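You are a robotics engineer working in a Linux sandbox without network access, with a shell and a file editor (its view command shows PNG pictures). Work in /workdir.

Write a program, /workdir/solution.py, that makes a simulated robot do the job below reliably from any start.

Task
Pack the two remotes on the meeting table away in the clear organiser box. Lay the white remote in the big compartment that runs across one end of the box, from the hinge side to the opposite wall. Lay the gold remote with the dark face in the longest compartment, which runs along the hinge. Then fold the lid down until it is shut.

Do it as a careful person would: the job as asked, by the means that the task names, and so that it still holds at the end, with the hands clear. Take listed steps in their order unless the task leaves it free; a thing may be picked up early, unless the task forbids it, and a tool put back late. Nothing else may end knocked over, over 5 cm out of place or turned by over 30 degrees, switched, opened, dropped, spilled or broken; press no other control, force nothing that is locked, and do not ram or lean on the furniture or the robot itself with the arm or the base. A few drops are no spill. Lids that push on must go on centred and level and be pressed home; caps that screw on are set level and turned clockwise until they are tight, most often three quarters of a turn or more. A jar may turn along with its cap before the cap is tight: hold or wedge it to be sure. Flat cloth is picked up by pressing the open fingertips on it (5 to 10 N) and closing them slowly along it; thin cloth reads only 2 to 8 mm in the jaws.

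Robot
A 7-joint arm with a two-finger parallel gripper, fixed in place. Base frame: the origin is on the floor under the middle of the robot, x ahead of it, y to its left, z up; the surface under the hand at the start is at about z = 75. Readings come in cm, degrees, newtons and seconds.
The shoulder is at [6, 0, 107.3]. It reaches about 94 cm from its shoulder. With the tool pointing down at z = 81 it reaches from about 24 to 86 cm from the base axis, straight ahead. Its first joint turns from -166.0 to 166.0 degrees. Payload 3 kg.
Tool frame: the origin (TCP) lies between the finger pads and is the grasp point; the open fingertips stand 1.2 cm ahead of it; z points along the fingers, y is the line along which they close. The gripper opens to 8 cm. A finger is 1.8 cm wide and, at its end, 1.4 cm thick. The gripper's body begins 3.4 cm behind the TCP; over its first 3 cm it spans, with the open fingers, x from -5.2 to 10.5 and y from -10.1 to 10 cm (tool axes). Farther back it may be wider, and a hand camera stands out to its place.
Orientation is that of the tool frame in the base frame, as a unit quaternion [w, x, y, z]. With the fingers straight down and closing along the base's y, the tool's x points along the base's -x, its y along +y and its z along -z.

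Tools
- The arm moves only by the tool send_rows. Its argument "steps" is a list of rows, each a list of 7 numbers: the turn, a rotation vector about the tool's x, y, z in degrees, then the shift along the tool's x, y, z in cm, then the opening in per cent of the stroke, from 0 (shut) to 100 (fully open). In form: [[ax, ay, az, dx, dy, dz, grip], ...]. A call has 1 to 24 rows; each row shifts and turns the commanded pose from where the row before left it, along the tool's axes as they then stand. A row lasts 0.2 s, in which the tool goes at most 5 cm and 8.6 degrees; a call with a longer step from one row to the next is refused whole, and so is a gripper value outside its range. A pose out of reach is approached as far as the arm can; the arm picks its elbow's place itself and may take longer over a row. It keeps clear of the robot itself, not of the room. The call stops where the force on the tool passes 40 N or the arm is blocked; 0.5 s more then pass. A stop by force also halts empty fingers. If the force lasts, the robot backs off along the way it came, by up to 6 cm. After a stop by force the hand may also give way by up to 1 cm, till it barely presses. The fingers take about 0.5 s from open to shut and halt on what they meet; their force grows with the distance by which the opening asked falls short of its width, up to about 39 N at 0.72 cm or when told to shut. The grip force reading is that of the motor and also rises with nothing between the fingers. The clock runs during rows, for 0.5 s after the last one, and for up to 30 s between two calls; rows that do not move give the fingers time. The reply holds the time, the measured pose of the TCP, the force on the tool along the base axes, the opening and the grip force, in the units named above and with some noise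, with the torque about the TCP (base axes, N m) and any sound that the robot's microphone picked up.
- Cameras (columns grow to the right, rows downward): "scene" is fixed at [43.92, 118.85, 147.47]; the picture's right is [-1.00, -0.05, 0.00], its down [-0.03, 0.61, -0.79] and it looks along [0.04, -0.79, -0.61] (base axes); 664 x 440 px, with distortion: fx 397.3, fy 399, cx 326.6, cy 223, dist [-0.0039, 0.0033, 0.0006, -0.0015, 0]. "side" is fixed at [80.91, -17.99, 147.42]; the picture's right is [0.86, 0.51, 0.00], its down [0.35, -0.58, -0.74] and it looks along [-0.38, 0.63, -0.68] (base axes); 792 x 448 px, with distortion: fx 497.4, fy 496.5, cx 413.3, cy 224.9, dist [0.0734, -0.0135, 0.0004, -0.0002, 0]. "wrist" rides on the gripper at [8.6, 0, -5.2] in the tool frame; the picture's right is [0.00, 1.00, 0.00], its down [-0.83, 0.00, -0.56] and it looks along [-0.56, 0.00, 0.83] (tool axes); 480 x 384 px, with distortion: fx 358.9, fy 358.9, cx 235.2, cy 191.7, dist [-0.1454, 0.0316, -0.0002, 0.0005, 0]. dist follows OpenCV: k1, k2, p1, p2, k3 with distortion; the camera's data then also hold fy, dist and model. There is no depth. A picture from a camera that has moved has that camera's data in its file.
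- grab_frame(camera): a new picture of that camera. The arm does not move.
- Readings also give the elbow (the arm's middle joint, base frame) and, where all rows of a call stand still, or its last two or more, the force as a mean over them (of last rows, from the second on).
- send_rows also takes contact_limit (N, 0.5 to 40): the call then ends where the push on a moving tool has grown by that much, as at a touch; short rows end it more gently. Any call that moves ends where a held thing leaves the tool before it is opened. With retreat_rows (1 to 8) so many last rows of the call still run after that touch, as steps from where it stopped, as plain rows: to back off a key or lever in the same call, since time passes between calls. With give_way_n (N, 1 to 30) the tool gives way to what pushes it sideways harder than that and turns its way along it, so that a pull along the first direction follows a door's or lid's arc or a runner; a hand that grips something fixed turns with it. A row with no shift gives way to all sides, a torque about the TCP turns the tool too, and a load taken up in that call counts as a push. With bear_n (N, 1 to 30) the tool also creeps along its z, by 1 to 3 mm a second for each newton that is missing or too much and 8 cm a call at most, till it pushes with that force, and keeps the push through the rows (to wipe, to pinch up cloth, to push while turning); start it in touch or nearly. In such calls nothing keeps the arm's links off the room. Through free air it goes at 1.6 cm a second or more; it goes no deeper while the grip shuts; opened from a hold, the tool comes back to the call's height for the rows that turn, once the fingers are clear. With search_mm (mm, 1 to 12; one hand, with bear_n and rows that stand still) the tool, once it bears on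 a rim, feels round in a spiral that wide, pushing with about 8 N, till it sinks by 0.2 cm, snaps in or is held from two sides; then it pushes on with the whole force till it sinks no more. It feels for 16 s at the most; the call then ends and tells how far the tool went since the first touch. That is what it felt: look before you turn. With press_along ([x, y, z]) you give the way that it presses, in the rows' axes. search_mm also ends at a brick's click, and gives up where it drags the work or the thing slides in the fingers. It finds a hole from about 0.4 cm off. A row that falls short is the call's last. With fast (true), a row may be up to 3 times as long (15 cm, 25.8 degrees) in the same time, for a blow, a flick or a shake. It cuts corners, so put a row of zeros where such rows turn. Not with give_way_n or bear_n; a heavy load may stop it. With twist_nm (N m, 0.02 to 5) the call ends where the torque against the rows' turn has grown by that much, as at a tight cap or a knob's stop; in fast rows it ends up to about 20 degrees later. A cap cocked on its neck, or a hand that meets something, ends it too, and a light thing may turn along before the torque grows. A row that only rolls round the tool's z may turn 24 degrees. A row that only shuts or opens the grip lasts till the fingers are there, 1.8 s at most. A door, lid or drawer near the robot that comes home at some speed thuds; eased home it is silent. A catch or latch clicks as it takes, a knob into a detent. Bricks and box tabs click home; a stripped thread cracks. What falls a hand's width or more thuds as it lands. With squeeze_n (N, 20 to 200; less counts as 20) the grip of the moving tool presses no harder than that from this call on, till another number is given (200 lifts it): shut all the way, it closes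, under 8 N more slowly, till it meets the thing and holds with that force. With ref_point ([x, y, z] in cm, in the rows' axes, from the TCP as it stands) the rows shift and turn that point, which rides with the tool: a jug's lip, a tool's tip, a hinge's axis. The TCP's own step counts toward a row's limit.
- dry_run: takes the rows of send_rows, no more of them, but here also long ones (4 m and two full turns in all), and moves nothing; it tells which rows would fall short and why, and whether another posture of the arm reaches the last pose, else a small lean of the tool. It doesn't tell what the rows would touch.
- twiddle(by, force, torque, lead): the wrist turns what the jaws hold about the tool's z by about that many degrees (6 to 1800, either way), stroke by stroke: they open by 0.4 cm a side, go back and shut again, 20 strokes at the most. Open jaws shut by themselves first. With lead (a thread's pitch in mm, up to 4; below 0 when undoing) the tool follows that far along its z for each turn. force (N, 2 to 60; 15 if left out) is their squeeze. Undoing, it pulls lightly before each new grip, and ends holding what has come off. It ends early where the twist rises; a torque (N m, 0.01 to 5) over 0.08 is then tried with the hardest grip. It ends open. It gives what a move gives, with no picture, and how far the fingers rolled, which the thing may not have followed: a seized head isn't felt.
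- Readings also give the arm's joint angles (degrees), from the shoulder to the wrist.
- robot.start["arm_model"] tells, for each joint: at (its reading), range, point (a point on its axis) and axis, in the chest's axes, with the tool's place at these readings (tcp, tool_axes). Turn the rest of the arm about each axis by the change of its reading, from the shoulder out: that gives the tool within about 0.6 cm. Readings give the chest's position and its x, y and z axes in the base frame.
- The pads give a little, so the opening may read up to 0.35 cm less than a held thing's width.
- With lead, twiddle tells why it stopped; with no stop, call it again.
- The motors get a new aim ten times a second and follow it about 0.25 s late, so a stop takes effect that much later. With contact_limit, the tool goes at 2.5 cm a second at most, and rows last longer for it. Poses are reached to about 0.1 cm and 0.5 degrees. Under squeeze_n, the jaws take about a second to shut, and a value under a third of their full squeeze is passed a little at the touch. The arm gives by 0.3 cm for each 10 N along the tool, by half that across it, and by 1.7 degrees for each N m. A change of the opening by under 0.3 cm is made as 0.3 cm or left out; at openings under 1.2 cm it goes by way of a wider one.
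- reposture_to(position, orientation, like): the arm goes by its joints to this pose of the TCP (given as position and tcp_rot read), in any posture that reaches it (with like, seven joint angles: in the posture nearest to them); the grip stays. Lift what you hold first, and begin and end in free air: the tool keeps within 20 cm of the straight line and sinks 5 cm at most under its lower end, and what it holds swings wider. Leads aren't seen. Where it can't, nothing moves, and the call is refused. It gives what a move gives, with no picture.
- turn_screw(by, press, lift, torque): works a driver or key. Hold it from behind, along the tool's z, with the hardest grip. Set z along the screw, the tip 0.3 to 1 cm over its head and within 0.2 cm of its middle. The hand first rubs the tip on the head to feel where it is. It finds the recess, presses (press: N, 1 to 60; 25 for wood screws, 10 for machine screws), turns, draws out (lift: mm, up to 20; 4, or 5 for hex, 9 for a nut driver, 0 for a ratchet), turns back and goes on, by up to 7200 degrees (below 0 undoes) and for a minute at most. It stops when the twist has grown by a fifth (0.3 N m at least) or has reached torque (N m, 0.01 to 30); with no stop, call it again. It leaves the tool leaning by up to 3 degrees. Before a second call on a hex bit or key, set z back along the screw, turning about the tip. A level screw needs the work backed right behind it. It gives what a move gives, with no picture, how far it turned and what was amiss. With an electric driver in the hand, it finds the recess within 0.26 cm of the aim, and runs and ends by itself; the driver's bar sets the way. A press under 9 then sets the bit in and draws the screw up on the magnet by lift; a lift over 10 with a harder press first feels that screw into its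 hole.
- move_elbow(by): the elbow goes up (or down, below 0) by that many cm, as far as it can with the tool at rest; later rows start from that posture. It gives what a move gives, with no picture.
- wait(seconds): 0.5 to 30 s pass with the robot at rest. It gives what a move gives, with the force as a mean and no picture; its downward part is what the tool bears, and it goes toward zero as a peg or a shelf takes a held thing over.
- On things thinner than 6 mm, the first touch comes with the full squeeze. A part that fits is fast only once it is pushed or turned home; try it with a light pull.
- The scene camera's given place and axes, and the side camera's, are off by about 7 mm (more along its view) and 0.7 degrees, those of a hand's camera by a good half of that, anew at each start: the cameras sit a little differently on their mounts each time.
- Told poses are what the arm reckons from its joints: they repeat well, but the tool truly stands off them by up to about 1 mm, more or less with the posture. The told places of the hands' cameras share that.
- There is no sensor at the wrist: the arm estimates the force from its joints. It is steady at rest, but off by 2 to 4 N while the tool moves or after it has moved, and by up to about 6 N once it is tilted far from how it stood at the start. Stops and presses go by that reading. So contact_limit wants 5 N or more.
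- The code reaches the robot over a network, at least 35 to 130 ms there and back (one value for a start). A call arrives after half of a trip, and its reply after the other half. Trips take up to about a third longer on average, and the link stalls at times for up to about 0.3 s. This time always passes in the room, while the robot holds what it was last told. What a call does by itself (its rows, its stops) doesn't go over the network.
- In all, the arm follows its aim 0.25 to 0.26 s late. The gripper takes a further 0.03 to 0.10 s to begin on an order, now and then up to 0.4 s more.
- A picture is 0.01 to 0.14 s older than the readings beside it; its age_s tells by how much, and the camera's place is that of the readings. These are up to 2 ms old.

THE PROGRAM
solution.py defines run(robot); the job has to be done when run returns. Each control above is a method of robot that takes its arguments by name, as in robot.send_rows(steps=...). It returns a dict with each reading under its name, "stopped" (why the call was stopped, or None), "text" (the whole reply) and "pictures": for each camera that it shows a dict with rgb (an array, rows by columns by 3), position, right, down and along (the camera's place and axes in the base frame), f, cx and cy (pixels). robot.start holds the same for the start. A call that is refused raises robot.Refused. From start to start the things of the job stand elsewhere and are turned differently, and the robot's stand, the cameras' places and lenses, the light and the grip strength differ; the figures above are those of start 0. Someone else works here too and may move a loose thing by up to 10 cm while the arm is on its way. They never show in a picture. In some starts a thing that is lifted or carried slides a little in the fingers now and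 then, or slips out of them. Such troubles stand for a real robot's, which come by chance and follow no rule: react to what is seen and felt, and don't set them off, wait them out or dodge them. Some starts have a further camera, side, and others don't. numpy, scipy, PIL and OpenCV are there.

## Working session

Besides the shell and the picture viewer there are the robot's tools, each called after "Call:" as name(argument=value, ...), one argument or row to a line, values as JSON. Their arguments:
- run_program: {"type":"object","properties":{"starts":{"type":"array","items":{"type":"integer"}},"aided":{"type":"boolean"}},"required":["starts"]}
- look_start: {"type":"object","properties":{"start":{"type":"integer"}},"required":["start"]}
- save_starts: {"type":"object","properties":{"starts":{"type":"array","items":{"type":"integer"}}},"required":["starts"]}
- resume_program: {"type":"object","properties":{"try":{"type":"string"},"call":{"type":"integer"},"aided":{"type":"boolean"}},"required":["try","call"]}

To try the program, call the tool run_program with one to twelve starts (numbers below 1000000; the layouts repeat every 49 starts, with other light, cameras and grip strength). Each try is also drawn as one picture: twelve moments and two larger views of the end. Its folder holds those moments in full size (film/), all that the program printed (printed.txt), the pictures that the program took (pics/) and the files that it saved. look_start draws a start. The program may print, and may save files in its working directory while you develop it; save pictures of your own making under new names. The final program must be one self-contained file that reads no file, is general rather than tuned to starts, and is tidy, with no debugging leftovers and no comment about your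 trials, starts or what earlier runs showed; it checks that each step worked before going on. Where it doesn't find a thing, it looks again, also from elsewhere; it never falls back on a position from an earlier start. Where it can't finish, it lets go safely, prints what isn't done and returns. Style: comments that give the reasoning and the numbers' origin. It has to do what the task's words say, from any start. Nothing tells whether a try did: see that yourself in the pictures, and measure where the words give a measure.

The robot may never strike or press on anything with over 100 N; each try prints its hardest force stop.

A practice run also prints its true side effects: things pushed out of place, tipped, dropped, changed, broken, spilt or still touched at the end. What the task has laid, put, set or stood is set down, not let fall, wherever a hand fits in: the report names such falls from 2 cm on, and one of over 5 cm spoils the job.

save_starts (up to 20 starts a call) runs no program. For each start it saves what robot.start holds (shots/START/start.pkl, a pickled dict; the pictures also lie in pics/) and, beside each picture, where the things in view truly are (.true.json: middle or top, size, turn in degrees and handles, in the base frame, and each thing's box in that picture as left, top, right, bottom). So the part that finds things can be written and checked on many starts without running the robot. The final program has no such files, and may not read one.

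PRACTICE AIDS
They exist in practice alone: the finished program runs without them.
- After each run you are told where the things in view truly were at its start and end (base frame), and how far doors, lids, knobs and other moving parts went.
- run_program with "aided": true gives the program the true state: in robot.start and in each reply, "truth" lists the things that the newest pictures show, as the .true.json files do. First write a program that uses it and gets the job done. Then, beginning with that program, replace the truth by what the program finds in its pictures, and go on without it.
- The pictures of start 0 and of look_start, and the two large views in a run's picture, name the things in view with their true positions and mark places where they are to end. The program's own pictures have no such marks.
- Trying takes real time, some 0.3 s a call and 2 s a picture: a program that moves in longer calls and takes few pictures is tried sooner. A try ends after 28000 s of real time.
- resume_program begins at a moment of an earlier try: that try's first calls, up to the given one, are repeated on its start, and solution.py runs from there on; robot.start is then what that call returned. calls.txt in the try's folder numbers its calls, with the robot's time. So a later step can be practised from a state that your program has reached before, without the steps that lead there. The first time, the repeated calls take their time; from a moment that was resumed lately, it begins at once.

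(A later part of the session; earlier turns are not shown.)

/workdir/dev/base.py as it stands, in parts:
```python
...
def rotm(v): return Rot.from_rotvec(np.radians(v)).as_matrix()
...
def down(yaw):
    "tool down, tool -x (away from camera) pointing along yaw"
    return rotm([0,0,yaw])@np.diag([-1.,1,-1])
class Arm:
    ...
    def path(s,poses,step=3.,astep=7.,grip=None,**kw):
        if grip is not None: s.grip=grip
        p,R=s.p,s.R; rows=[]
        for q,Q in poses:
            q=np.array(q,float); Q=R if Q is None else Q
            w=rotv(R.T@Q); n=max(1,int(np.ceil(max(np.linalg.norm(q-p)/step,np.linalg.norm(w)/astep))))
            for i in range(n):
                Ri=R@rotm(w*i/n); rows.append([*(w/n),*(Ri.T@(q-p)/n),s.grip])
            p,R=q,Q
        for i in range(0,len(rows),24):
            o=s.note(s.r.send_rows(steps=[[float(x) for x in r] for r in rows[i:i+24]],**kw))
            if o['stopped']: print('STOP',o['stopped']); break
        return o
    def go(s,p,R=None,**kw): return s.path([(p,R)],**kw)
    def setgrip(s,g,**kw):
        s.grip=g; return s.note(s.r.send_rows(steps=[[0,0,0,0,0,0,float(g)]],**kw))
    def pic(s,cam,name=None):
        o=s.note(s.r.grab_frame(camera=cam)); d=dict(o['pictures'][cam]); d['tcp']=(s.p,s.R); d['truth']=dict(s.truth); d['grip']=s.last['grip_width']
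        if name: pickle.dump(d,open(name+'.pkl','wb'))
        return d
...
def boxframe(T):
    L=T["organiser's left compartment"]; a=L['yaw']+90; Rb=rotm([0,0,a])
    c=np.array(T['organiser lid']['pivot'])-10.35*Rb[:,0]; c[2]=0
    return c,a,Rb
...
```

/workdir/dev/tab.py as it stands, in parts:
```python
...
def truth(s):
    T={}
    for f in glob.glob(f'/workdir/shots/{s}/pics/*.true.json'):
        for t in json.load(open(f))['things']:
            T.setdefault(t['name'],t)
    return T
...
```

```bash
cd /workdir/dev; python3 - <<'E'
import pickle,pprint
d=pickle.load(open('../shots/0/start.pkl','rb'))
print([k for k in d]); pprint.pprint(d['arm_model'],width=200)
for s in (1,2,3,9,15,41):
    d=pickle.load(open(f'../shots/{s}/start.pkl','rb')); print(s,d['position'],d['tcp_rot'],d['chest position'],d['joint angles'],list(d['pictures']))
E
cat > opt2.py <<'E'
import numpy as np, sys
from scipy.optimize import minimize
from base import rotm
def seg(a,b,n): return np.linspace(a,b,n)
def hand(w):
    P=[]
    for x,y,zb in [(1.8,9.2,3.45),(1.3,10.05,4.3),(2.3,9.5,4.6),(2.0,10.1,6),(3.2,8.5,7),(2.2,10.1,9),(3.2,8,11)]:
        for sx in(1,-1): P+=list(seg((sx*x,-y,-zb),(sx*x,y,-zb),41))
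    P+=[(-5.2,sy*1.8,-zb) for sy in(1,-1) for zb in(4.5,9.3)]+[(x,sy*1.7,-zb) for x,zb in[(7.3,3.7),(9.7,5),(11.2,7.3)] for sy in(1,-1)]
    zs=np.linspace(1.2,-3.4,16); t=np.interp(-zs,[-1.2,.6,2.15],[1.4,1.6,2.6]); F=[]
    for sy in(1,-1):
        for sx in(1,-1):
            for k in(0,.5,1): F+=[(sx*.95,sy*(w/2+k*tt),z) for z,tt in zip(zs,t)]
    return np.array(P),np.array(F)
def sd(P,lo,hi):
    d=np.maximum(lo-P,P-hi); return np.linalg.norm(np.maximum(d,0),axis=1)+np.minimum(d.max(1),0)
WALLS=[((-9.35,-17.15,75),(9.85,-16.75,80.5)),((-.2,-17,75),(0,6.6,80.35)),((9.55,-17.1,75),(10.5,17,80.5)),((-9.4,-17,75),(-9.1,17,80.5)),((-9.3,-8.45,75),(0,-8.25,80.35)),((-50,-90,60),(90,90,75))]
WALLS=[(np.array(a),np.array(b)) for a,b in WALLS]
def solve(beta,ml,mb,ov=1.5,dep=0.0):
    body,fin=hand(5.2); H=np.r_[body,fin]
    def poses(x):
        th,s,ps=x[3:6]*10
        Rr=rotm([0,0,90-th])@rotm([0,s,0])@rotm([ps,0,0])
        z=-Rr[:,2]*np.cos(np.radians(beta))+Rr[:,0]*np.sin(np.radians(beta)); xx=Rr[:,0]*np.cos(np.radians(beta))+Rr[:,2]*np.sin(np.radians(beta))
        Rt=np.c_[xx,np.cross(z,xx),z]
        padc=x[:3]+Rr@[-6.85+ov-0.9,0,0.35+dep]
        return Rr,Rt,padc-0.3*z
    C=np.array([(a*6.7,b*2.3,c*.85) for a in(1,-1) for b in(1,-1) for c in(1,-1)])
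    def cons(x):
        Rr,Rt,p=poses(x); P=p+H@Rt.T; Q=x[:3]+C@Rr.T
        L=P.copy(); L[:,0]+=0.07*(P[:,2]-80.3)
        o=[[sd(L,np.array([10.3,-17.1,80.3]),np.array([30,17.1,101])).min()-ml],[sd(P,a,b).min()-mb for a,b in WALLS],Q[:,2]-75.2,Q[:,0]-mb,9.6-mb-Q[:,0],Q[:,1]+16.75-mb]
        return np.concatenate(o)
    best=None; rng=np.random.default_rng(0)
    for k in range(14):
        x=np.array([5,-9.5,79,rng.uniform(0,2),rng.uniform(1.5,2.5),rng.uniform(-1,1)])
        r=minimize(lambda x:x[2],x,constraints=dict(type='ineq',fun=cons),method='SLSQP')
        if cons(r.x).min()>-1e-2 and r.x[1]<-7 and (best is None or r.fun<best.fun): best=r
    if best is None: return None
    Rr,Rt,p=poses(best.x); return (best.x*[1,1,1,10,10,10]).round(1),p.round(2),Rt[:,2].round(2)
if __name__=='__main__':
  for ml,mb in((0.1,0.05),(0.35,0.25)):
    for beta in(20,35,48,65):
        r=solve(beta,ml,mb); print(ml,mb,beta,None if r is None else (f'fall {r[0][2]-76.1:.2f}',*r))
E
time python3 opt2.py
```

```text
['stopped', 'text', 't', 'position', 'tcp_rot', 'ft_force', 'moment', 'grip_width', 'gripper_force', 'joint angles', 'elbow', 'chest position', 'chest axes', 'pictures', 'arm_model']
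{'at': [15.06, -19.6, 1.46, 128.15, 0.51, 71.48, 16.2],
 'axis': [[0.0, 0.0, 1.0], [-0.2598, 0.9657, 0.0], [-0.324, -0.0872, 0.942], [-0.2828, 0.9591, -0.0085], [0.9101, 0.2655, -0.3181], [-0.2801, 0.96, -0.0001], [-0.0004, -0.0002, -1.0]],
 'point': [[6.0, 0.0, 0.0], [6.0, 0.0, 0.0], [-4.24, -2.75, 29.77], [3.21, -0.53, 32.54], [40.66, 10.47, 28.14], [40.66, 10.47, 28.14], [49.1, 12.93, 17.44]],
 'range': [[-164.0, 164.0], [-99.0, 99.0], [-164.0, 164.0], [6.0, 174.0], [-164.0, 164.0], [-33.0, 179.0], [-209.0, 119.0]],
 'slides': [False, False, False, False, False, False, False],
 'tcp': [49.1, 12.93, 7.44],
 'tool_axes': [[-1.0, -0.0011, 0.0004], [-0.0011, 1.0, -0.0002], [-0.0004, -0.0002, -1.0]]}
1 [43.7, -3.0, 120.93] [0.0, 0.0, 1.0, 0.0] [-0.02, -0.01, 107.31] [-1.0, -32.7, -2.7, 130.0, -1.5, 82.7, -3.1] ['scene', 'wrist', 'side']
2 [24.49, 50.32, 117.12] [0.0, 0.0, 1.0, 0.0] [0.01, -0.0, 107.3] [69.5, -4.8, 0.3, 109.3, 0.0, 75.5, 69.9] ['scene', 'wrist', 'side']
3 [46.63, 27.9, 116.99] [0.001, 0.001, 1.0, 0.0] [-0.0, 0.01, 107.31] [33.4, -12.4, 1.0, 117.9, 0.2, 74.5, 34.4] ['scene', 'wrist', 'side']
9 [30.45, 29.62, 117.19] [0.0, 0.0, 1.0, 0.0] [0.02, -0.01, 107.32] [52.1, -31.8, -1.3, 134.8, -0.7, 77.0, 51.1] ['scene', 'wrist', 'side']
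15 [33.94, 20.57, 114.01] [0.0, -0.001, 1.0, -0.001] [-0.0, -0.0, 107.31] [41.2, -38.8, -3.9, 144.3, -2.6, 74.4, 38.8] ['scene', 'wrist', 'side']
41 [38.99, -1.78, 113.94] [0.0, 0.0, 1.0, 0.0] [-0.01, 0.0, 107.29] [0.1, -42.0, -2.6, 146.5, -1.8, 75.5, -1.3] ['scene', 'wrist', 'side']
0.1 0.05 20 ('fall 3.40', array([  2.5,  -7.1,  79.5,  -0.4,  23.2, -27.9]), array([  2.27, -12.72,  82.54]), array([ 0.44, -0.01, -0.9 ]))
0.1 0.05 35 ('fall 3.20', array([ 4.9, -9.7, 79.3, 22.6, 15.9, -6.8]), array([  2.56, -15.22,  81.61]), array([ 0.22,  0.27, -0.94]))
0.1 0.05 48 ('fall 2.50', array([ 5.3, -9.7, 78.6, 18.3, 19.6, -7.9]), array([  3.41, -15.32,  81.26]), array([ 0.24,  0.43, -0.87]))
0.1 0.05 65 ('fall 1.80', array([ 4.4, -8.1, 77.9, 13.8, 16.6,  0.4]), array([  2.9 , -13.99,  80.26]), array([ 0.18,  0.73, -0.66]))
0.35 0.25 20 ('fall 3.80', array([  2.7,  -9. ,  79.9,  -0. ,  27. , -30.7]), array([  2.34, -14.42,  83.31]), array([ 0.48, -0.06, -0.88]))
0.35 0.25 35 ('fall 4.10', array([ 4.8, -9.4, 80.2, 21.1, 12.5, -1.5]), array([  2.58, -15.13,  82.13]), array([ 0.16,  0.35, -0.92]))
0.35 0.25 48 ('fall 2.90', array([ 4.8, -8.7, 79. , 21.1, 21.5, 10.9]), array([  2.8 , -14.18,  81.85]), array([ 0.04,  0.47, -0.88]))
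0.35 0.25 65 ('fall 2.30', array([ 5.8, -9.4, 78.4, 11.5, 19.3, -5.6]), array([  4.56, -15.31,  81.02]), array([ 0.18,  0.69, -0.7 ]))
real	0m33.482s
user	0m32.921s
sys	0m0.113s
```

```bash
cd /workdir/dev; cat > e6.py <<'E'
SH=np.array([6,0,107.3])
def unit(v): return np.asarray(v,float)/np.linalg.norm(v)
def heading(p,R):
    z=R[:,2]; a=SH-(p-20.7*z); a=unit(a-z*(a@z)); x=R[:,0]
    return (np.degrees(np.arctan2(np.cross(a,x)@-z,a@x))+135)%360-135
def frame(p,z,h):
    a=SH-(p-20.7*z); a=unit(a-z*(a@z)); x=rotm(-z*h)@a
    return np.c_[x,np.cross(z,x),z]
def travel(A,p,R,**kw):
    p0,R0=A.p,A.R; h0,h1=heading(p0,R0),heading(p,R); n=int(max(abs(h1-h0)/15,np.linalg.norm(p-p0)/8))+1
    P=[]
    for t in np.linspace(0,1,n+1)[1:]:
        q=p0+(p-p0)*t; P.append((q,frame(q,unit(R0[:,2]*(1-t)+R[:,2]*t),h0+(h1-h0)*t)))
    return A.path(P,**kw)
def best(p,R):
    F=R@np.diag([-1.,-1,1]); return min((R,F),key=lambda Q:abs(heading(p,Q)-45))
def run(robot):
    A=Arm(robot)
    c,a,Rb=boxframe(A.truth); B=lambda u,v,z: c+Rb@np.array([u,v,z]); U,V,Z=Rb.T
    def st(t,n='gold remote'):
        L=A.truth['organiser lid']; G=A.truth[n]
        print(t,(Rb.T@(A.p-c)).round(2),A.last['ft_force'],'lid',L['now'],L['pivot'],L['axis'][0],'|',(Rb.T@(G['centre']-c)).round(2),G.get('tilt'),G['yaw'],A.last['grip_width'],np.round(A.last['joint angles']).astype(int).tolist())
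    # white
    W=A.truth['white office remote']; p=np.array(W['centre']); R=best(p,down(W['yaw']+90))
    travel(A,p*[1,1,0]+[0,0,105],R); A.go(p*[1,1,0]+[0,0,81],R); A.go(p*[1,1,0]+[0,0,77.05],R,step=1); A.setgrip(0); A.go(A.p+[0,0,7.5]); st('w','white office remote')
    R=down(a); travel(A,B(-12,16,86),R); A.go(B(0.25,11.7,84),R); A.go(B(0.25,11.7,78.5),R,step=1); A.go(B(0.25,11.7,77.0),R,step=0.5,contact_limit=7); st('down','white office remote')
    A.setgrip(5.25/8*100); A.go(A.p+[0,0,7],step=1); st('up','white office remote'); A.go(B(-12,11,92),R,grip=100)
    # gold
    G=A.truth['gold remote']; g=np.array(G['centre']); ax=rotm([0,0,G['yaw']+90])[:,0]
    sg=-1; s,ps,th=25,-27,-5
    Rr=Rb@rotm([0,0,90-th])@rotm([0,s,0])@rotm([ps,0,0])
    M=Rb@np.diag([1,sg,1])@Rb.T; ar,nr=M@Rr[:,0],M@Rr[:,2]
    Rt=np.c_[ar,np.cross(-nr,ar),-nr]; cen=B(3.3,-4,79.6)
    opts=[]
    for e in(1,-1):
        Rg=np.c_[e*ax,np.cross(-Z,e*ax),-Z]; pg=g-e*ax*5.6; opts.append((abs(heading(pg,Rg)-45),e,Rg,pg))
    _,e,Rg,pg=min(opts,key=lambda o:o[0]); pg[2]=76.6
    pt=cen-5.6*ar+0.7*nr; print('heading',heading(pt,Rt),heading(pg,Rg))
    travel(A,pg+[0,0,14],Rg); A.go(pg+[0,0,3],Rg); A.go(pg,Rg,step=1); A.setgrip(0); st('grip'); A.pic('wrist','w0'); A.go(pg+[0,0,14],Rg); st('lift')
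    travel(A,pt-6*U+[0,0,9],Rt); st('over'); A.go(pt-1*U+[0,0,7.5],Rt); A.go(pt-0.3*U+[0,0,1.5],Rt,step=1); A.pic('wrist','w1'); A.pic('scene'); A.pic('side'); st('near')
    q=pt-0.3*U+[0,0,1.5]
    for i in range(16):
        q=q+0.15*U; A.go(q,Rt); st('probe')
        if A.truth['organiser lid']['now']>86.3: break
    A.go(pt+[0,0,1.5],Rt,step=0.5); A.go(pt,Rt,step=0.3); st('at'); A.pic('wrist','w2'); A.pic('scene'); A.pic('side')
    A.setgrip(5.4/8*100); st('open'); robot.wait(seconds=1); A.pic('wrist','w3'); st('rest')
    A.go(A.p-4*U+[0,0,7],step=1); A.go(B(-8,0,108)); st('clear'); A.pic('scene')
    # close
    def F(phi,L=1.2,gap=4.4,v=9,back=0):
        f=np.radians(phi); er=-np.cos(f)*U+np.sin(f)*Z; n=np.sin(f)*U+np.cos(f)*Z
        t=np.radians(np.interp(phi,[0,86],[42,10])); z=np.sin(t)*U-np.cos(t)*Z; y=np.cos(t)*U+np.sin(t)*Z
        E=B(10.35,v,80.3)+19.9*er
        p=E+(gap/2-back)*y+(L-1.2)*z
        return p,best(p,np.c_[np.cross(y,z),y,z])
    p,R=F(86,back=1.45); travel(A,p-5*R[:,2],R,grip=55); A.pic('wrist','w4'); A.go(p,R,step=1); st('cage'); A.pic('wrist','w5')
    for s in range(78,7,-10): A.path([F(x) for x in (s+4,s)],step=1); st(s)
    A.pic('wrist','w6'); A.pic('scene'); A.pic('side')
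    for ph,L in ((6,1.2),(5,1.2),(4,1.0),(3,0.75),(2,0.5),(1,0.25),(0,0),(-1,-0.4),(-1,-1)):
        A.go(*F(ph,L),step=0.3); st((ph,L))
    A.go(A.p-6*A.R[:,2]); A.go(A.p+[0,0,8]); st('end'); print(A.truth.get('organiser latch')); A.pic('wrist','w7')
    R=down(a); travel(A,B(-8,9,88),R,grip=0); A.go(B(-8,9,84.5),R); A.go(B(-8,9,81.5),R,step=0.4,contact_limit=6); st('press'); A.go(A.p+[0,0,15]); st('end'); print(A.truth.get('organiser latch'))
E
cat base.py e6.py > ../solution.py
```

```text
(no output)
```

Call:
run_program(
  starts=[30],
  aided=true,
)

```text
start 30: the program ran to its end; ended at 83 s after 68 calls; force stops 16, the hardest at 51 N; side effects: organiser tipped; organiser was pushed out of place; picture: runs/009_start30/film.png
truly, at the start (base frame, cm): white office remote middle [44.2, 61.9, 75.9], turned -2.0 degrees; organiser's left compartment top [58.7, 42.7, 75.2], turned -90.0 degrees; gold remote middle [37.9, 36.8, 75.9], turned 117.0 degrees; organiser's long back compartment top [63.2, 25.8, 75.2], turned -90.0 degrees; organiser lid middle [69.1, 31.0, 90.4], turned to 86.0 degrees (shut 0.0, open 191.0); organiser latch middle [67.0, 31.0, 101.0], turned to 26.0 degrees (shut 0.0, open 80.0); organiser box middle [58.4, 31.0, 77.7], turned -90.0 degrees; pen barrel middle [56.1, 5.9, 75.6], turned 176.0 degrees; pen cap middle [63.1, 8.8, 75.8], turned -96.0 degrees; pen cap middle [61.1, 6.5, 75.8], turned 81.0 degrees; pen barrel middle [58.7, 2.1, 75.6], turned 146.0 degrees
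truly, at the end (base frame, cm): white office remote middle [60.7, 41.6, 82.8], turned -89.0 degrees; organiser's left compartment top [59.2, 42.9, 84.1], turned -89.0 degrees; gold remote middle [37.9, 36.8, 75.9], turned 117.0 degrees; organiser's long back compartment top [61.0, 26.1, 79.9], turned -89.0 degrees; organiser lid middle [77.6, 31.6, 75.2], turned to 109.7 degrees (shut 0.0, open 191.0); battery cover middle [58.4, 41.5, 86.6], slid to -0.0 (shut 0.0, open 5.4); organiser box middle [61.7, 31.3, 85.2], turned -89.0 degrees; pen cap middle [63.1, 8.8, 75.8], turned -96.0 degrees; pen barrel middle [56.1, 5.9, 75.6], turned 176.0 degrees; pen cap middle [61.1, 6.5, 75.8], turned 81.0 degrees; organiser latch middle [88.3, 31.8, 76.5], turned to 26.2 degrees (shut 0.0, open 80.0); pen barrel middle [58.7, 2.1, 75.6], turned 146.0 degrees
truly, parts that move: organiser lid turns from 0 (shut) to 191 (open) degrees: 86 at the start, 86 to 144 on the way, 109.7 at the end; organiser latch turns from 0 (shut) to 80 (open) degrees: 26 at the start, 26 to 26.2 on the way, 26.2 at the end; fan key slides from 0 (shut) to 1 (open) mm: -0 at the start, -0 to -0 on the way, -0 at the end; mode key slides from 0 (shut) to 1 (open) mm: -0 at the start, -0 to -0 on the way, -0 at the end; power key slides from 0 (shut) to 1 (open) mm: -0 at the start, -0 to -0 on the way, -0 at the end; plus key slides from 0 (shut) to 1 (open) mm: -0 at the start, -0 to -0 on the way, -0 at the end; minus key slides from 0 (shut) to 1 (open) mm: -0 at the start, -0 to -0 on the way, -0 at the end; battery cover slides from 0 (shut) to 54 (open) mm: -0 at the start, -0 to -0 on the way, -0 at the end
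stopped in row 5: the force on the tool passed its limit at 44 N (the readings are from after the stop); the commanded pose is now the measured one
8 [-6.05  9.08 90.81] [-2.1, -2.8, -3.1] lid 108.0 [67.6, 31.4, 76.3] -0.02 | [-20.55   5.8   75.9 ] 0 117.0 5.62 [46, 19, -5, 124, -73, 23, 19]
(6, 1.2) [-7.66  9.15 84.9 ] [-0.9, -0.4, 0.4] lid 109.7 [67.6, 31.4, 76.3] -0.02 | [-20.55   5.8   75.9 ] 0 117.0 4.44 [49, 26, -7, 123, -90, 24, 38]
(5, 1.2) [-7.81  8.95 83.4 ] [-1.4, -0.1, 0.5] lid 109.7 [67.6, 31.4, 76.3] -0.02 | [-20.55   5.8   75.9 ] 0 117.0 4.44 [49, 28, -7, 122, -91, 24, 38]
(4, 1.0) [-8.01  9.01 83.31] [-1.3, -0.3, 0.9] lid 109.7 [67.6, 31.4, 76.3] -0.02 | [-20.55   5.8   75.9 ] 0 117.0 4.44 [49, 28, -6, 122, -91, 24, 39]
(3, 0.75) [-8.16  8.96 83.11] [-1.1, -0.3, 0.4] lid 109.7 [67.6, 31.4, 76.3] -0.02 | [-20.55   5.8   75.9 ] 0 117.0 4.44 [49, 28, -7, 122, -92, 24, 39]
(2, 0.5) [-8.3   9.01 82.93] [-1.3, -1.0, -0.2] lid 109.7 [67.6, 31.4, 76.3] -0.02 | [-20.55   5.8   75.9 ] 0 117.0 4.44 [50, 28, -7, 122, -94, 25, 42]
(1, 0.25) [-8.5   9.02 82.84] [-1.1, -1.3, 0.1] lid 109.7 [67.6, 31.4, 76.3] -0.02 | [-20.55   5.8   75.9 ] 0 117.0 4.44 [50, 28, -7, 123, -94, 26, 42]
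(0, 0) [-8.75  9.02 82.65] [-1.0, -1.2, -0.1] lid 109.7 [67.6, 31.4, 76.3] -0.02 | [-20.55   5.8   75.9 ] 0 117.0 4.44 [50, 28, -7, 123, -96, 25, 44]
(-1, -0.4) [-9.02  9.04 82.63] [-1.4, -1.2, -0.3] lid 109.7 [67.6, 31.4, 76.3] -0.02 | [-20.55   5.8   75.9 ] 0 117.0 4.44 [51, 28, -6, 123, -94, 26, 43]
(-1, -1) [-9.31  8.92 83.08] [-1.5, -0.6, -1.0] lid 109.7 [67.6, 31.4, 76.3] -0.02 | [-20.55   5.8   75.9 ] 0 117.0 4.44 [51, 27, -6, 124, -94, 26, 44]
end [-13.39   8.86  95.47] [-0.6, -0.1, -0.4] lid 109.7 [67.6, 31.4, 76.3] -0.02 | [-20.55   5.8   75.9 ] 0 117.0 4.44 [52, 6, -3, 135, -76, 31, 24]
{'name': 'organiser latch', 'centre': [88.3, 31.8, 76.5], 'handles': [[88.7, 31.8, 77.1]], 'moves': 'turns', 'axis': [-0.02, 1.0, 0.0], 'pivot': [87.9, 31.8, 75.6], 'now': 26.2, 'shut_open': [0.0, 80.0]}
press [-8.02  9.01 81.52] [0.4, 0.5, 0.7] lid 109.7 [67.6, 31.4, 76.3] -0.02 | [-20.55   5.8   75.9 ] 0 117.0 0.0 [40, 31, 2, 116, -3, 32, 44]
end [-8.04  9.04 96.57] [0.0, -1.3, 0.5] lid 109.7 [67.6, 31.4, 76.3] -0.02 | [-20.55   5.8   75.9 ] 0 117.0 0.0 [39, 15, 4, 115, -2, 50, 43]
{'name': 'organiser latch', 'centre': [88.3, 31.8, 76.5], 'handles': [[88.7, 31.8, 77.1]], 'moves': 'turns', 'axis': [-0.02, 1.0, 0.0], 'pivot': [87.9, 31.8, 75.6], 'now': 26.2, 'shut_open': [0.0, 80.0]}
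```

```bash
cd /workdir; cut -c1-230 runs/009_start30/printed.txt | head -30
```

```text
w [-14.31  30.87  84.42] [0.1, -0.1, -0.7] lid 86.0 [68.8, 31.0, 80.3] 0.0 | [-14.15  30.8   83.3 ] 0 -2.0 4.9 [45, 49, 18, 81, -16, 53, -21]
STOP stopped in row 4: the force on the tool changed by as much as was asked; the commanded pose now lies on the row's line, as far along as the tool got
down [ 0.29 11.68 77.51] [-0.5, 0.7, 1.5] lid 86.3 [68.8, 30.8, 80.3] 0.0 | [ 0.45 11.5  76.1 ] 0 -90.0 4.9 [40, 46, -1, 95, 1, 39, 39]
up [ 0.93 11.88 84.87] [20.6, 9.2, 0.4] lid 140.5 [67.8, 31.3, 78.3] -0.02 | [ 0.15 11.7  81.6 ] 46 -92.0 4.96 [39, 39, 0, 95, 1, 46, 38]
STOP stopped in row 2: the force on the tool passed its limit at 43 N (the readings are from after the stop); the commanded pose is now the measured one
heading 52.82336655158957 -19.842815559668125
STOP stopped in row 2: the force on the tool passed its limit at 49 N (the readings are from after the stop); the commanded pose is now the measured one
STOP stopped in row 2: the force on the tool passed its limit at 51 N (the readings are from after the stop); the commanded pose is now the measured one
STOP stopped in row 4: the force on the tool passed its limit at 42 N (the readings are from after the stop); the commanded pose is now the measured one
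grip [ 0.81 12.01 86.47] [15.4, 4.3, 4.4] lid 133.6 [67.7, 31.3, 77.9] -0.02 | [-20.55   5.8   75.9 ] 0 117.0 0.0 [38, 38, 1, 94, 3, 48, 35]
STOP stopped in row 4: the force on the tool passed its limit at 40 N (the readings are from after the stop); the commanded pose is now the measured one
lift [-3.77 10.73 88.58] [16.0, 5.1, 3.8] lid 144.0 [67.8, 31.4, 78.6] -0.02 | [-20.55   5.8   75.9 ] 0 117.0 0.0 [37, 29, 3, 107, 2, 44, 31]
STOP stopped in row 4: the force on the tool passed its limit at 43 N (the readings are from after the stop); the commanded pose is now the measured one
over [-2.43  9.18 89.14] [17.3, 2.6, 4.0] lid 140.4 [67.8, 31.4, 78.3] -0.02 | [-20.55   5.8   75.9 ] 0 117.0 0.0 [35, 27, 4, 110, 0, 39, 20]
STOP stopped in row 4: the force on the tool passed its limit at 47 N (the readings are from after the stop); the commanded pose is now the measured one
STOP stopped in row 4: the force on the tool passed its limit at 44 N (the readings are from after the stop); the commanded pose is now the measured one
near [ 0.45  7.64 90.78] [16.0, 0.9, 2.2] lid 132.7 [67.7, 31.4, 77.8] -0.02 | [-20.55   5.8   75.9 ] 0 117.0 0.0 [33, 24, 3, 117, -12, 22, 3]
STOP stopped in row 3: the force on the tool passed its limit at 44 N (the readings are from after the stop); the commanded pose is now the measured one
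probe [ 1.08  7.62 91.25] [11.8, 3.1, -0.4] lid 130.8 [67.7, 31.4, 77.7] -0.02 | [-20.55   5.8   75.9 ] 0 117.0 0.0 [32, 24, 3, 119, -16, 16, -2]
STOP stopped in row 4: the force on the tool passed its limit at 40 N (the readings are from after the stop); the commanded pose is now the measured one
STOP stopped in row 4: the force on the tool passed its limit at 40 N (the readings are from after the stop); the commanded pose is now the measured one
at [ 2.11  7.08 91.99] [8.5, -4.0, 8.4] lid 126.1 [67.7, 31.4, 77.4] -0.02 | [-20.55   5.8   75.9 ] 0 117.0 0.0 [30, 24, 5, 119, -16, 14, -6]
open [ 2.64  6.78 92.23] [11.4, -3.9, 2.5] lid 132.5 [67.7, 31.4, 77.8] -0.02 | [-20.55   5.8   75.9 ] 0 117.0 5.15 [29, 24, 5, 118, -15, 14, -6]
rest [ 2.64  6.78 92.23] [11.4, -3.9, 2.5] lid 132.7 [67.7, 31.4, 77.8] -0.02 | [-20.55   5.8   75.9 ] 0 117.0 5.15 [29, 24, 5, 118, -15, 14, -6]
STOP stopped in row 3: the force on the tool passed its limit at 40 N (the readings are from after the stop); the commanded pose is now the measured one
STOP stopped in row 2: the force on the tool passed its limit at 40 N (the readings are from after the stop); the commanded pose is now the measured one
clear [ 2.83  6.59 92.7 ] [13.7, 4.3, 1.0] lid 130.9 [67.7, 31.4, 77.7] -0.02 | [-20.55   5.8   75.9 ] 0 117.0 5.23 [33, 23, 1, 118, -18, 14, 0]
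cage [  9.69   9.   100.29] [-1.9, 0.0, 0.0] lid 112.8 [67.6, 31.4, 76.5] -0.02 | [-20.55   5.8   75.9 ] 0 117.0 4.42 [24, 34, 13, 84, -16, 56, -48]
78 [  8.36   8.99 100.26] [-1.0, -0.8, 0.9] lid 112.8 [67.6, 31.4, 76.5] -0.02 | [-20.55   5.8   75.9 ] 0 117.0 4.42 [24, 30, 12, 89, -18, 51, -45]
68 [ 5.    8.98 99.37] [0.8, -0.4, -0.7] lid 112.8 [67.6, 31.4, 76.5] -0.02 | [-20.55   5.8   75.9 ] 0 117.0 4.42 [26, 25, 12, 100, -21, 43, -40]
```

View /workdir/runs/009_start30/film.png

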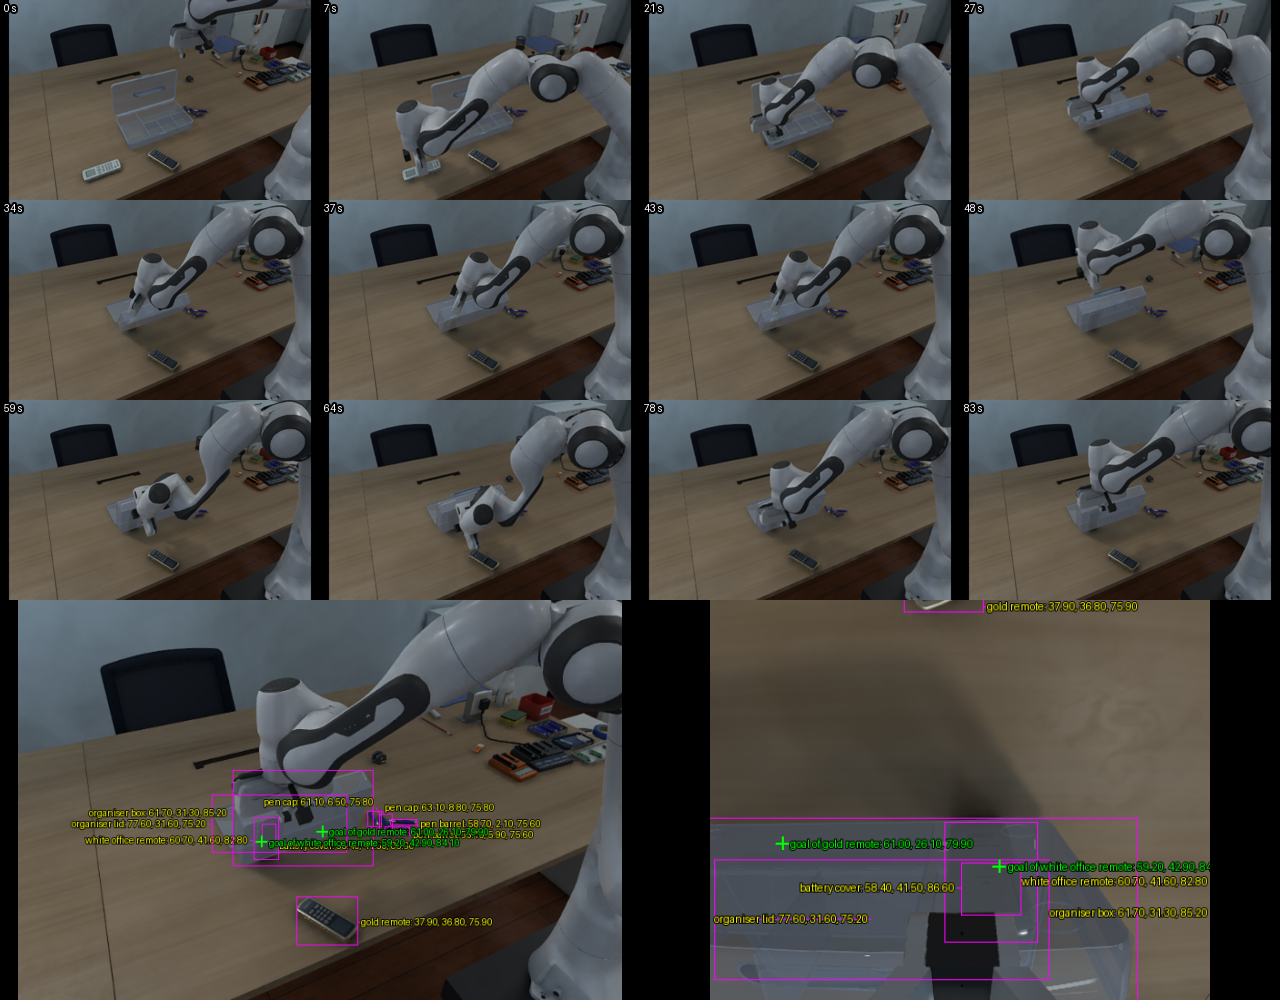

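```bash
cd /workdir/dev; sed -n '1,/^def run/p' e6.py | head -n -1 > util.py; cat > e7.py <<'E'
def run(robot):
    A=Arm(robot)
    c,a,Rb=boxframe(A.truth); B=lambda u,v,z: c+Rb@np.array([u,v,z]); U,V,Z=Rb.T
    def st(t):
        L=A.truth['organiser lid']; print(t,(Rb.T@(A.p-c)).round(2),A.last['ft_force'],'lid',L['now'],L['pivot'],L['axis'],A.last['grip_width'],A.last['gripper_force'])
    R=down(a); travel(A,B(-2,11.7,100),R); A.go(B(0.25,11.7,84),R,grip=50)
    for z in (80.8,80.2,79.6,79.2,78.9,78.6,78.3,78.0,77.7,77.4):
        A.go(B(0.25,11.7,z),R,step=1,grip=50)
        w0=4.0
        for w in (4.6,5.0,5.4,5.8,6.2,6.6,7.0,7.4,7.8):
            A.setgrip(w/8*100)
            if A.last['grip_width']<w-0.08: break
        st((z,w)); A.setgrip(50)
    A.go(B(0,11.7,95),R); st('end')
E
cat base.py util.py e7.py > ../solution.py
```

```text
(no output)
```

Call:
run_program(
  starts=[30],
  aided=true,
)

```text
start 30: the program ran to its end; ended at 76 s after 73 calls; force stops 0; side effects: none; picture: runs/010_start30/film.png
truly, at the start (base frame, cm): white office remote middle [44.2, 61.9, 75.9], turned -2.0 degrees; organiser's left compartment top [58.7, 42.7, 75.2], turned -90.0 degrees; gold remote middle [37.9, 36.8, 75.9], turned 117.0 degrees; organiser's long back compartment top [63.2, 25.8, 75.2], turned -90.0 degrees; organiser lid middle [69.1, 31.0, 90.4], turned to 86.0 degrees (shut 0.0, open 191.0); organiser latch middle [67.0, 31.0, 101.0], turned to 26.0 degrees (shut 0.0, open 80.0); organiser box middle [58.4, 31.0, 77.7], turned -90.0 degrees; pen barrel middle [56.1, 5.9, 75.6], turned 176.0 degrees; pen cap middle [63.1, 8.8, 75.8], turned -96.0 degrees; pen cap middle [61.1, 6.5, 75.8], turned 81.0 degrees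; pen barrel middle [58.7, 2.1, 75.6], turned 146.0 degrees
truly, at the end (base frame, cm): white office remote middle [44.2, 61.9, 75.9], turned -2.0 degrees; organiser's left compartment top [58.7, 42.5, 75.2], turned -90.0 degrees; gold remote middle [37.9, 36.8, 75.9], turned 117.0 degrees; organiser's long back compartment top [63.2, 25.7, 75.2], turned -90.0 degrees; organiser lid middle [69.2, 30.8, 90.4], turned to 86.5 degrees (shut 0.0, open 191.0); organiser latch middle [67.2, 30.8, 101.0], turned to 25.9 degrees (shut 0.0, open 80.0); organiser box middle [58.4, 30.8, 77.7], turned -90.0 degrees; fan key middle [45.1, 61.4, 76.9], slid to -0.0 (shut 0.0, open 0.1); plus key middle [45.8, 63.0, 76.9], slid to -0.0 (shut 0.0, open 0.1); mode key middle [43.3, 61.4, 76.9], slid to -0.0 (shut 0.0, open 0.1); power key middle [44.2, 63.0, 76.9], slid to -0.0 (shut 0.0, open 0.1); minus key middle [42.7, 63.1, 76.9], slid to -0.0 (shut 0.0, open 0.1); pen cap middle [63.1, 8.8, 75.8], turned -96.0 degrees; pen cap middle [61.1, 6.5, 75.8], turned 81.0 degrees; pen barrel middle [56.1, 5.9, 75.6], turned 176.0 degrees; cable port cover middle [90.0, 20.0, 74.4], turned -90.0 degrees
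truly, parts that move: organiser lid turns from 0 (shut) to 191 (open) degrees: 86 at the start, 86 to 86.5 on the way, 86.5 at the end; organiser latch turns from 0 (shut) to 80 (open) degrees: 26 at the start, 25.9 to 26 on the way, 25.9 at the end; fan key slides from 0 (shut) to 1 (open) mm: -0 at the start, -0 to -0 on the way, -0 at the end; mode key slides from 0 (shut) to 1 (open) mm: -0 at the start, -0 to -0 on the way, -0 at the end; plus key slides from 0 (shut) to 1 (open) mm: -0 at the start, -0 to -0 on the way, -0 at the end; power key slides from 0 (shut) to 1 (open) mm: -0 at the start, -0 to -0 on the way, -0 at the end; minus key slides from 0 (shut) to 1 (open) mm: -0 at the start, -0 to -0 on the way, -0 at the end
(80.8, 7.4) [ 0.27 11.67 80.84] [0.6, -0.2, 0.4] lid 86.2 [68.8, 30.9, 80.3] [0.0, 1.0, 0.0] 7.19 0.0
(80.2, 7.4) [ 0.28 11.72 80.18] [0.7, 0.3, 1.0] lid 86.2 [68.8, 30.9, 80.3] [0.0, 1.0, 0.0] 7.2 0.0
(79.6, 7.0) [ 0.21 11.69 79.71] [-0.3, -0.5, 3.2] lid 86.2 [68.8, 30.9, 80.3] [0.0, 1.0, 0.0] 6.79 0.0
(79.2, 6.6) [ 0.27 11.71 79.27] [0.7, -0.3, 0.5] lid 86.2 [68.8, 30.9, 80.3] [0.0, 1.0, 0.0] 6.28 0.1
(78.9, 6.2) [ 0.24 11.72 78.92] [0.8, -0.7, 0.6] lid 86.3 [68.8, 30.9, 80.3] [0.0, 1.0, 0.0] 5.86 0.2
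(78.6, 5.8) [ 0.24 11.71 78.6 ] [0.6, -0.1, 0.4] lid 86.3 [68.8, 30.9, 80.3] [0.0, 1.0, 0.0] 5.51 0.0
(78.3, 5.4) [ 0.31 11.69 78.27] [0.4, 0.2, 0.2] lid 86.3 [68.8, 30.9, 80.3] [0.0, 1.0, 0.0] 5.14 0.1
(78.0, 5.4) [ 0.22 11.75 78.02] [0.6, -0.6, -0.6] lid 86.3 [68.8, 30.9, 80.3] [0.0, 1.0, 0.0] 5.02 0.2
(77.7, 5.4) [ 0.23 11.67 77.68] [0.4, -0.1, -0.5] lid 86.4 [68.8, 30.8, 80.3] [0.0, 1.0, 0.0] 5.0 0.1
(77.4, 5.4) [ 0.26 11.66 77.42] [0.4, -0.3, 0.5] lid 86.5 [68.8, 30.8, 80.3] [0.0, 1.0, 0.0] 5.0 0.1
end [2.000e-02 1.159e+01 9.502e+01] [0.6, -0.1, 0.0] lid 86.5 [68.8, 30.8, 80.3] [0.0, 1.0, 0.0] 4.0 0.0
```

```bash
cd /workdir/dev; python3 - <<'E'
s=open('e6.py').read()
s=s[s.index('def run'):]
s=s.replace("A.go(p*[1,1,0]+[0,0,77.05],R,step=1)","A.go(p*[1,1,0]+[0,0,77.2],R,step=1)")
s=s.replace("A.go(B(0.25,11.7,78.5),R,step=1); A.go(B(0.25,11.7,77.0),R,step=0.5,contact_limit=7)","A.go(B(0.25,11.55,80),R,step=1); A.go(B(0.25,11.55,78.6),R,step=0.5,contact_limit=7)")
s=s.replace("A.setgrip(5.25/8*100); A.go","A.setgrip(5.25/8*100); st('open','white office remote'); A.go")
open('e6.py','w').write(s)
b=open('base.py').read()
b=b.replace("if o['stopped']: print('STOP',o['stopped']); break","if o['stopped']:\n                print('STOP',o['stopped'])\n                if 'passed its limit' in o['stopped']: raise SystemExit\n                break")
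open('base.py','w').write(b)
E
cat base.py util.py e6.py > ../solution.py
```

```text
(no output)
```

Call:
run_program(
  starts=[30],
  aided=true,
)

```text
start 30: the program ran to its end; ended at 83 s after 70 calls; force stops 0; side effects: none; picture: runs/011_start30/film.png
truly, at the start (base frame, cm): white office remote middle [44.2, 61.9, 75.9], turned -2.0 degrees; organiser's left compartment top [58.7, 42.7, 75.2], turned -90.0 degrees; gold remote middle [37.9, 36.8, 75.9], turned 117.0 degrees; organiser's long back compartment top [63.2, 25.8, 75.2], turned -90.0 degrees; organiser lid middle [69.1, 31.0, 90.4], turned to 86.0 degrees (shut 0.0, open 191.0); organiser latch middle [67.0, 31.0, 101.0], turned to 26.0 degrees (shut 0.0, open 80.0); organiser box middle [58.4, 31.0, 77.7], turned -90.0 degrees; pen barrel middle [56.1, 5.9, 75.6], turned 176.0 degrees; pen cap middle [63.1, 8.8, 75.8], turned -96.0 degrees; pen cap middle [61.1, 6.5, 75.8], turned 81.0 degrees; pen barrel middle [58.7, 2.1, 75.6], turned 146.0 degrees
truly, at the end (base frame, cm): white office remote middle [44.5, 52.6, 75.9], turned -57.0 degrees; organiser's left compartment top [59.5, 42.6, 75.2], turned -91.0 degrees; gold remote middle [62.7, 27.0, 76.1], turned 170.0 degrees; organiser's long back compartment top [63.6, 25.7, 75.2], turned -91.0 degrees; organiser lid middle [59.2, 30.9, 81.3], turned to -0.0 degrees (shut 0.0, open 191.0); organiser latch middle [48.5, 31.2, 80.0], turned to 26.0 degrees (shut 0.0, open 80.0); organiser box middle [59.0, 30.9, 77.7], turned -91.0 degrees; turbo key middle [43.6, 50.6, 76.9], slid to -0.0 (shut 0.0, open 0.1); plus key middle [46.3, 52.0, 76.9], slid to -0.0 (shut 0.0, open 0.1); fan key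 middle [44.6, 51.6, 76.9], slid to -0.0 (shut 0.0, open 0.1); power key middle [45.5, 53.3, 76.9], slid to -0.0 (shut 0.0, open 0.1); plus key middle [62.4, 30.4, 77.1], slid to -0.0 (shut 0.0, open 0.1); mode key middle [43.6, 53.1, 76.9], slid to -0.0 (shut 0.0, open 0.1); lock key middle [62.0, 29.3, 77.1], slid to -0.0 (shut 0.0, open 0.1); minus key middle [44.6, 54.5, 76.9], slid to -0.0 (shut 0.0, open 0.1); light key middle [61.8, 28.4, 77.1], slid to -0.0 (shut 0.0, open 0.1)
truly, parts that move: organiser lid turns from 0 (shut) to 191 (open) degrees: 86 at the start, -0 to 86.4 on the way, -0 at the end; organiser latch turns from 0 (shut) to 80 (open) degrees: 26 at the start, 26 to 26 on the way, 26 at the end; fan key slides from 0 (shut) to 1 (open) mm: -0 at the start, -0 to -0 on the way, -0 at the end; mode key slides from 0 (shut) to 1 (open) mm: -0 at the start, -0 to -0 on the way, -0 at the end; power key slides from 0 (shut) to 1 (open) mm: -0 at the start, -0 to -0 on the way, -0 at the end; plus key slides from 0 (shut) to 1 (open) mm: -0 at the start, -0 to -0 on the way, -0 at the end; minus key slides from 0 (shut) to 1 (open) mm: -0 at the start, -0 to -0 on the way, -0 at the end; clean key slides from 0 (shut) to 1 (open) mm: -0 at the start, -0 to -0 on the way, -0 at the end
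3.9  76.1 ] 0 171.0 4.37 [18, 24, 25, 123, -83, 32, 22]
8 [-7.64  8.95 84.5 ] [-2.0, -0.5, 0.2] lid 7.3 [69.1, 30.7, 80.3] 0.02 | [ 4.15 -4.   76.1 ] 0 171.0 4.38 [22, 28, 22, 123, -95, 33, 34]
(6, 1.2) [-7.78  9.   83.72] [-1.8, -0.5, 0.4] lid 4.7 [69.2, 30.7, 80.3] 0.02 | [ 4.25 -4.1  76.1 ] 0 171.0 4.38 [22, 29, 22, 122, -96, 34, 35]
(5, 1.2) [-7.79  8.98 83.48] [-1.5, -0.1, -0.1] lid 3.8 [69.3, 30.7, 80.3] 0.02 | [ 4.25 -4.1  76.1 ] 0 171.0 4.37 [22, 29, 22, 122, -98, 35, 38]
(4, 1.0) [-7.9   9.06 83.26] [-1.7, -0.4, 0.5] lid 2.8 [69.3, 30.7, 80.3] 0.02 | [ 4.25 -4.1  76.1 ] 0 170.0 4.37 [23, 29, 22, 122, -98, 35, 37]
(3, 0.75) [-8.18  9.   83.16] [-1.3, -0.4, 0.0] lid -0.0 [69.3, 30.7, 80.3] 0.02 | [ 4.25 -4.1  76.1 ] 0 170.0 4.36 [23, 29, 22, 123, -99, 36, 39]
(2, 0.5) [-8.37  9.02 82.96] [-1.7, -0.8, 0.6] lid -0.0 [69.3, 30.7, 80.3] 0.02 | [ 4.25 -4.1  76.1 ] 0 170.0 4.36 [23, 29, 22, 123, -100, 36, 40]
(1, 0.25) [-8.49  8.98 82.87] [-1.4, -1.2, 0.6] lid -0.0 [69.3, 30.7, 80.3] 0.02 | [ 4.25 -4.1  76.1 ] 0 170.0 4.36 [24, 29, 22, 123, -100, 36, 40]
(0, 0) [-8.77  9.02 82.6 ] [-1.3, -1.0, -0.2] lid -0.0 [69.3, 30.7, 80.3] 0.02 | [ 4.25 -4.1  76.1 ] 0 170.0 4.36 [24, 30, 22, 123, -101, 37, 42]
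(-1, -0.4) [-8.95  8.94 82.61] [-1.3, -0.5, -0.4] lid -0.0 [69.3, 30.7, 80.3] 0.02 | [ 4.25 -4.1  76.1 ] 0 170.0 4.36 [24, 29, 22, 124, -102, 37, 42]
(-1, -1) [-9.41  9.04 83.08] [-1.0, -0.7, 0.0] lid -0.0 [69.3, 30.7, 80.3] 0.02 | [ 4.25 -4.1  76.1 ] 0 170.0 4.36 [24, 28, 22, 124, -101, 37, 42]
end [-13.35   8.99  95.5 ] [-0.6, -1.1, -1.3] lid -0.0 [69.3, 30.7, 80.3] 0.02 | [ 4.25 -4.1  76.1 ] 0 170.0 4.36 [22, 7, 27, 134, -78, 34, 24]
{'name': 'organiser latch', 'centre': [48.5, 31.2, 80.0], 'handles': [[48.1, 31.2, 79.4]], 'moves': 'turns', 'axis': [0.02, 1.0, 0.0], 'pivot': [49.0, 31.2, 80.9], 'now': 26.0, 'shut_open': [0.0, 80.0]}
STOP stopped in row 7: the force on the tool changed by as much as was asked; the commanded pose now lies on the row's line, as far along as the tool got
press [-8.    8.96 82.79] [-0.1, -0.3, 2.2] lid -0.0 [69.3, 30.7, 80.3] 0.02 | [ 4.25 -4.   76.1 ] 0 170.0 0.0 [16, 33, 26, 116, -24, 36, 58]
end [-7.97  8.97 97.8 ] [0.5, -1.0, 0.2] lid -0.0 [69.3, 30.7, 80.3] 0.02 | [ 4.25 -4.   76.1 ] 0 170.0 0.0 [11, 17, 32, 114, -12, 52, 50]
{'name': 'organiser latch', 'centre': [48.5, 31.2, 80.0], 'handles': [[48.1, 31.2, 79.4]], 'moves': 'turns', 'axis': [0.02, 1.0, 0.0], 'pivot': [49.0, 31.2, 80.9], 'now': 26.0, 'shut_open': [0.0, 80.0]}
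```

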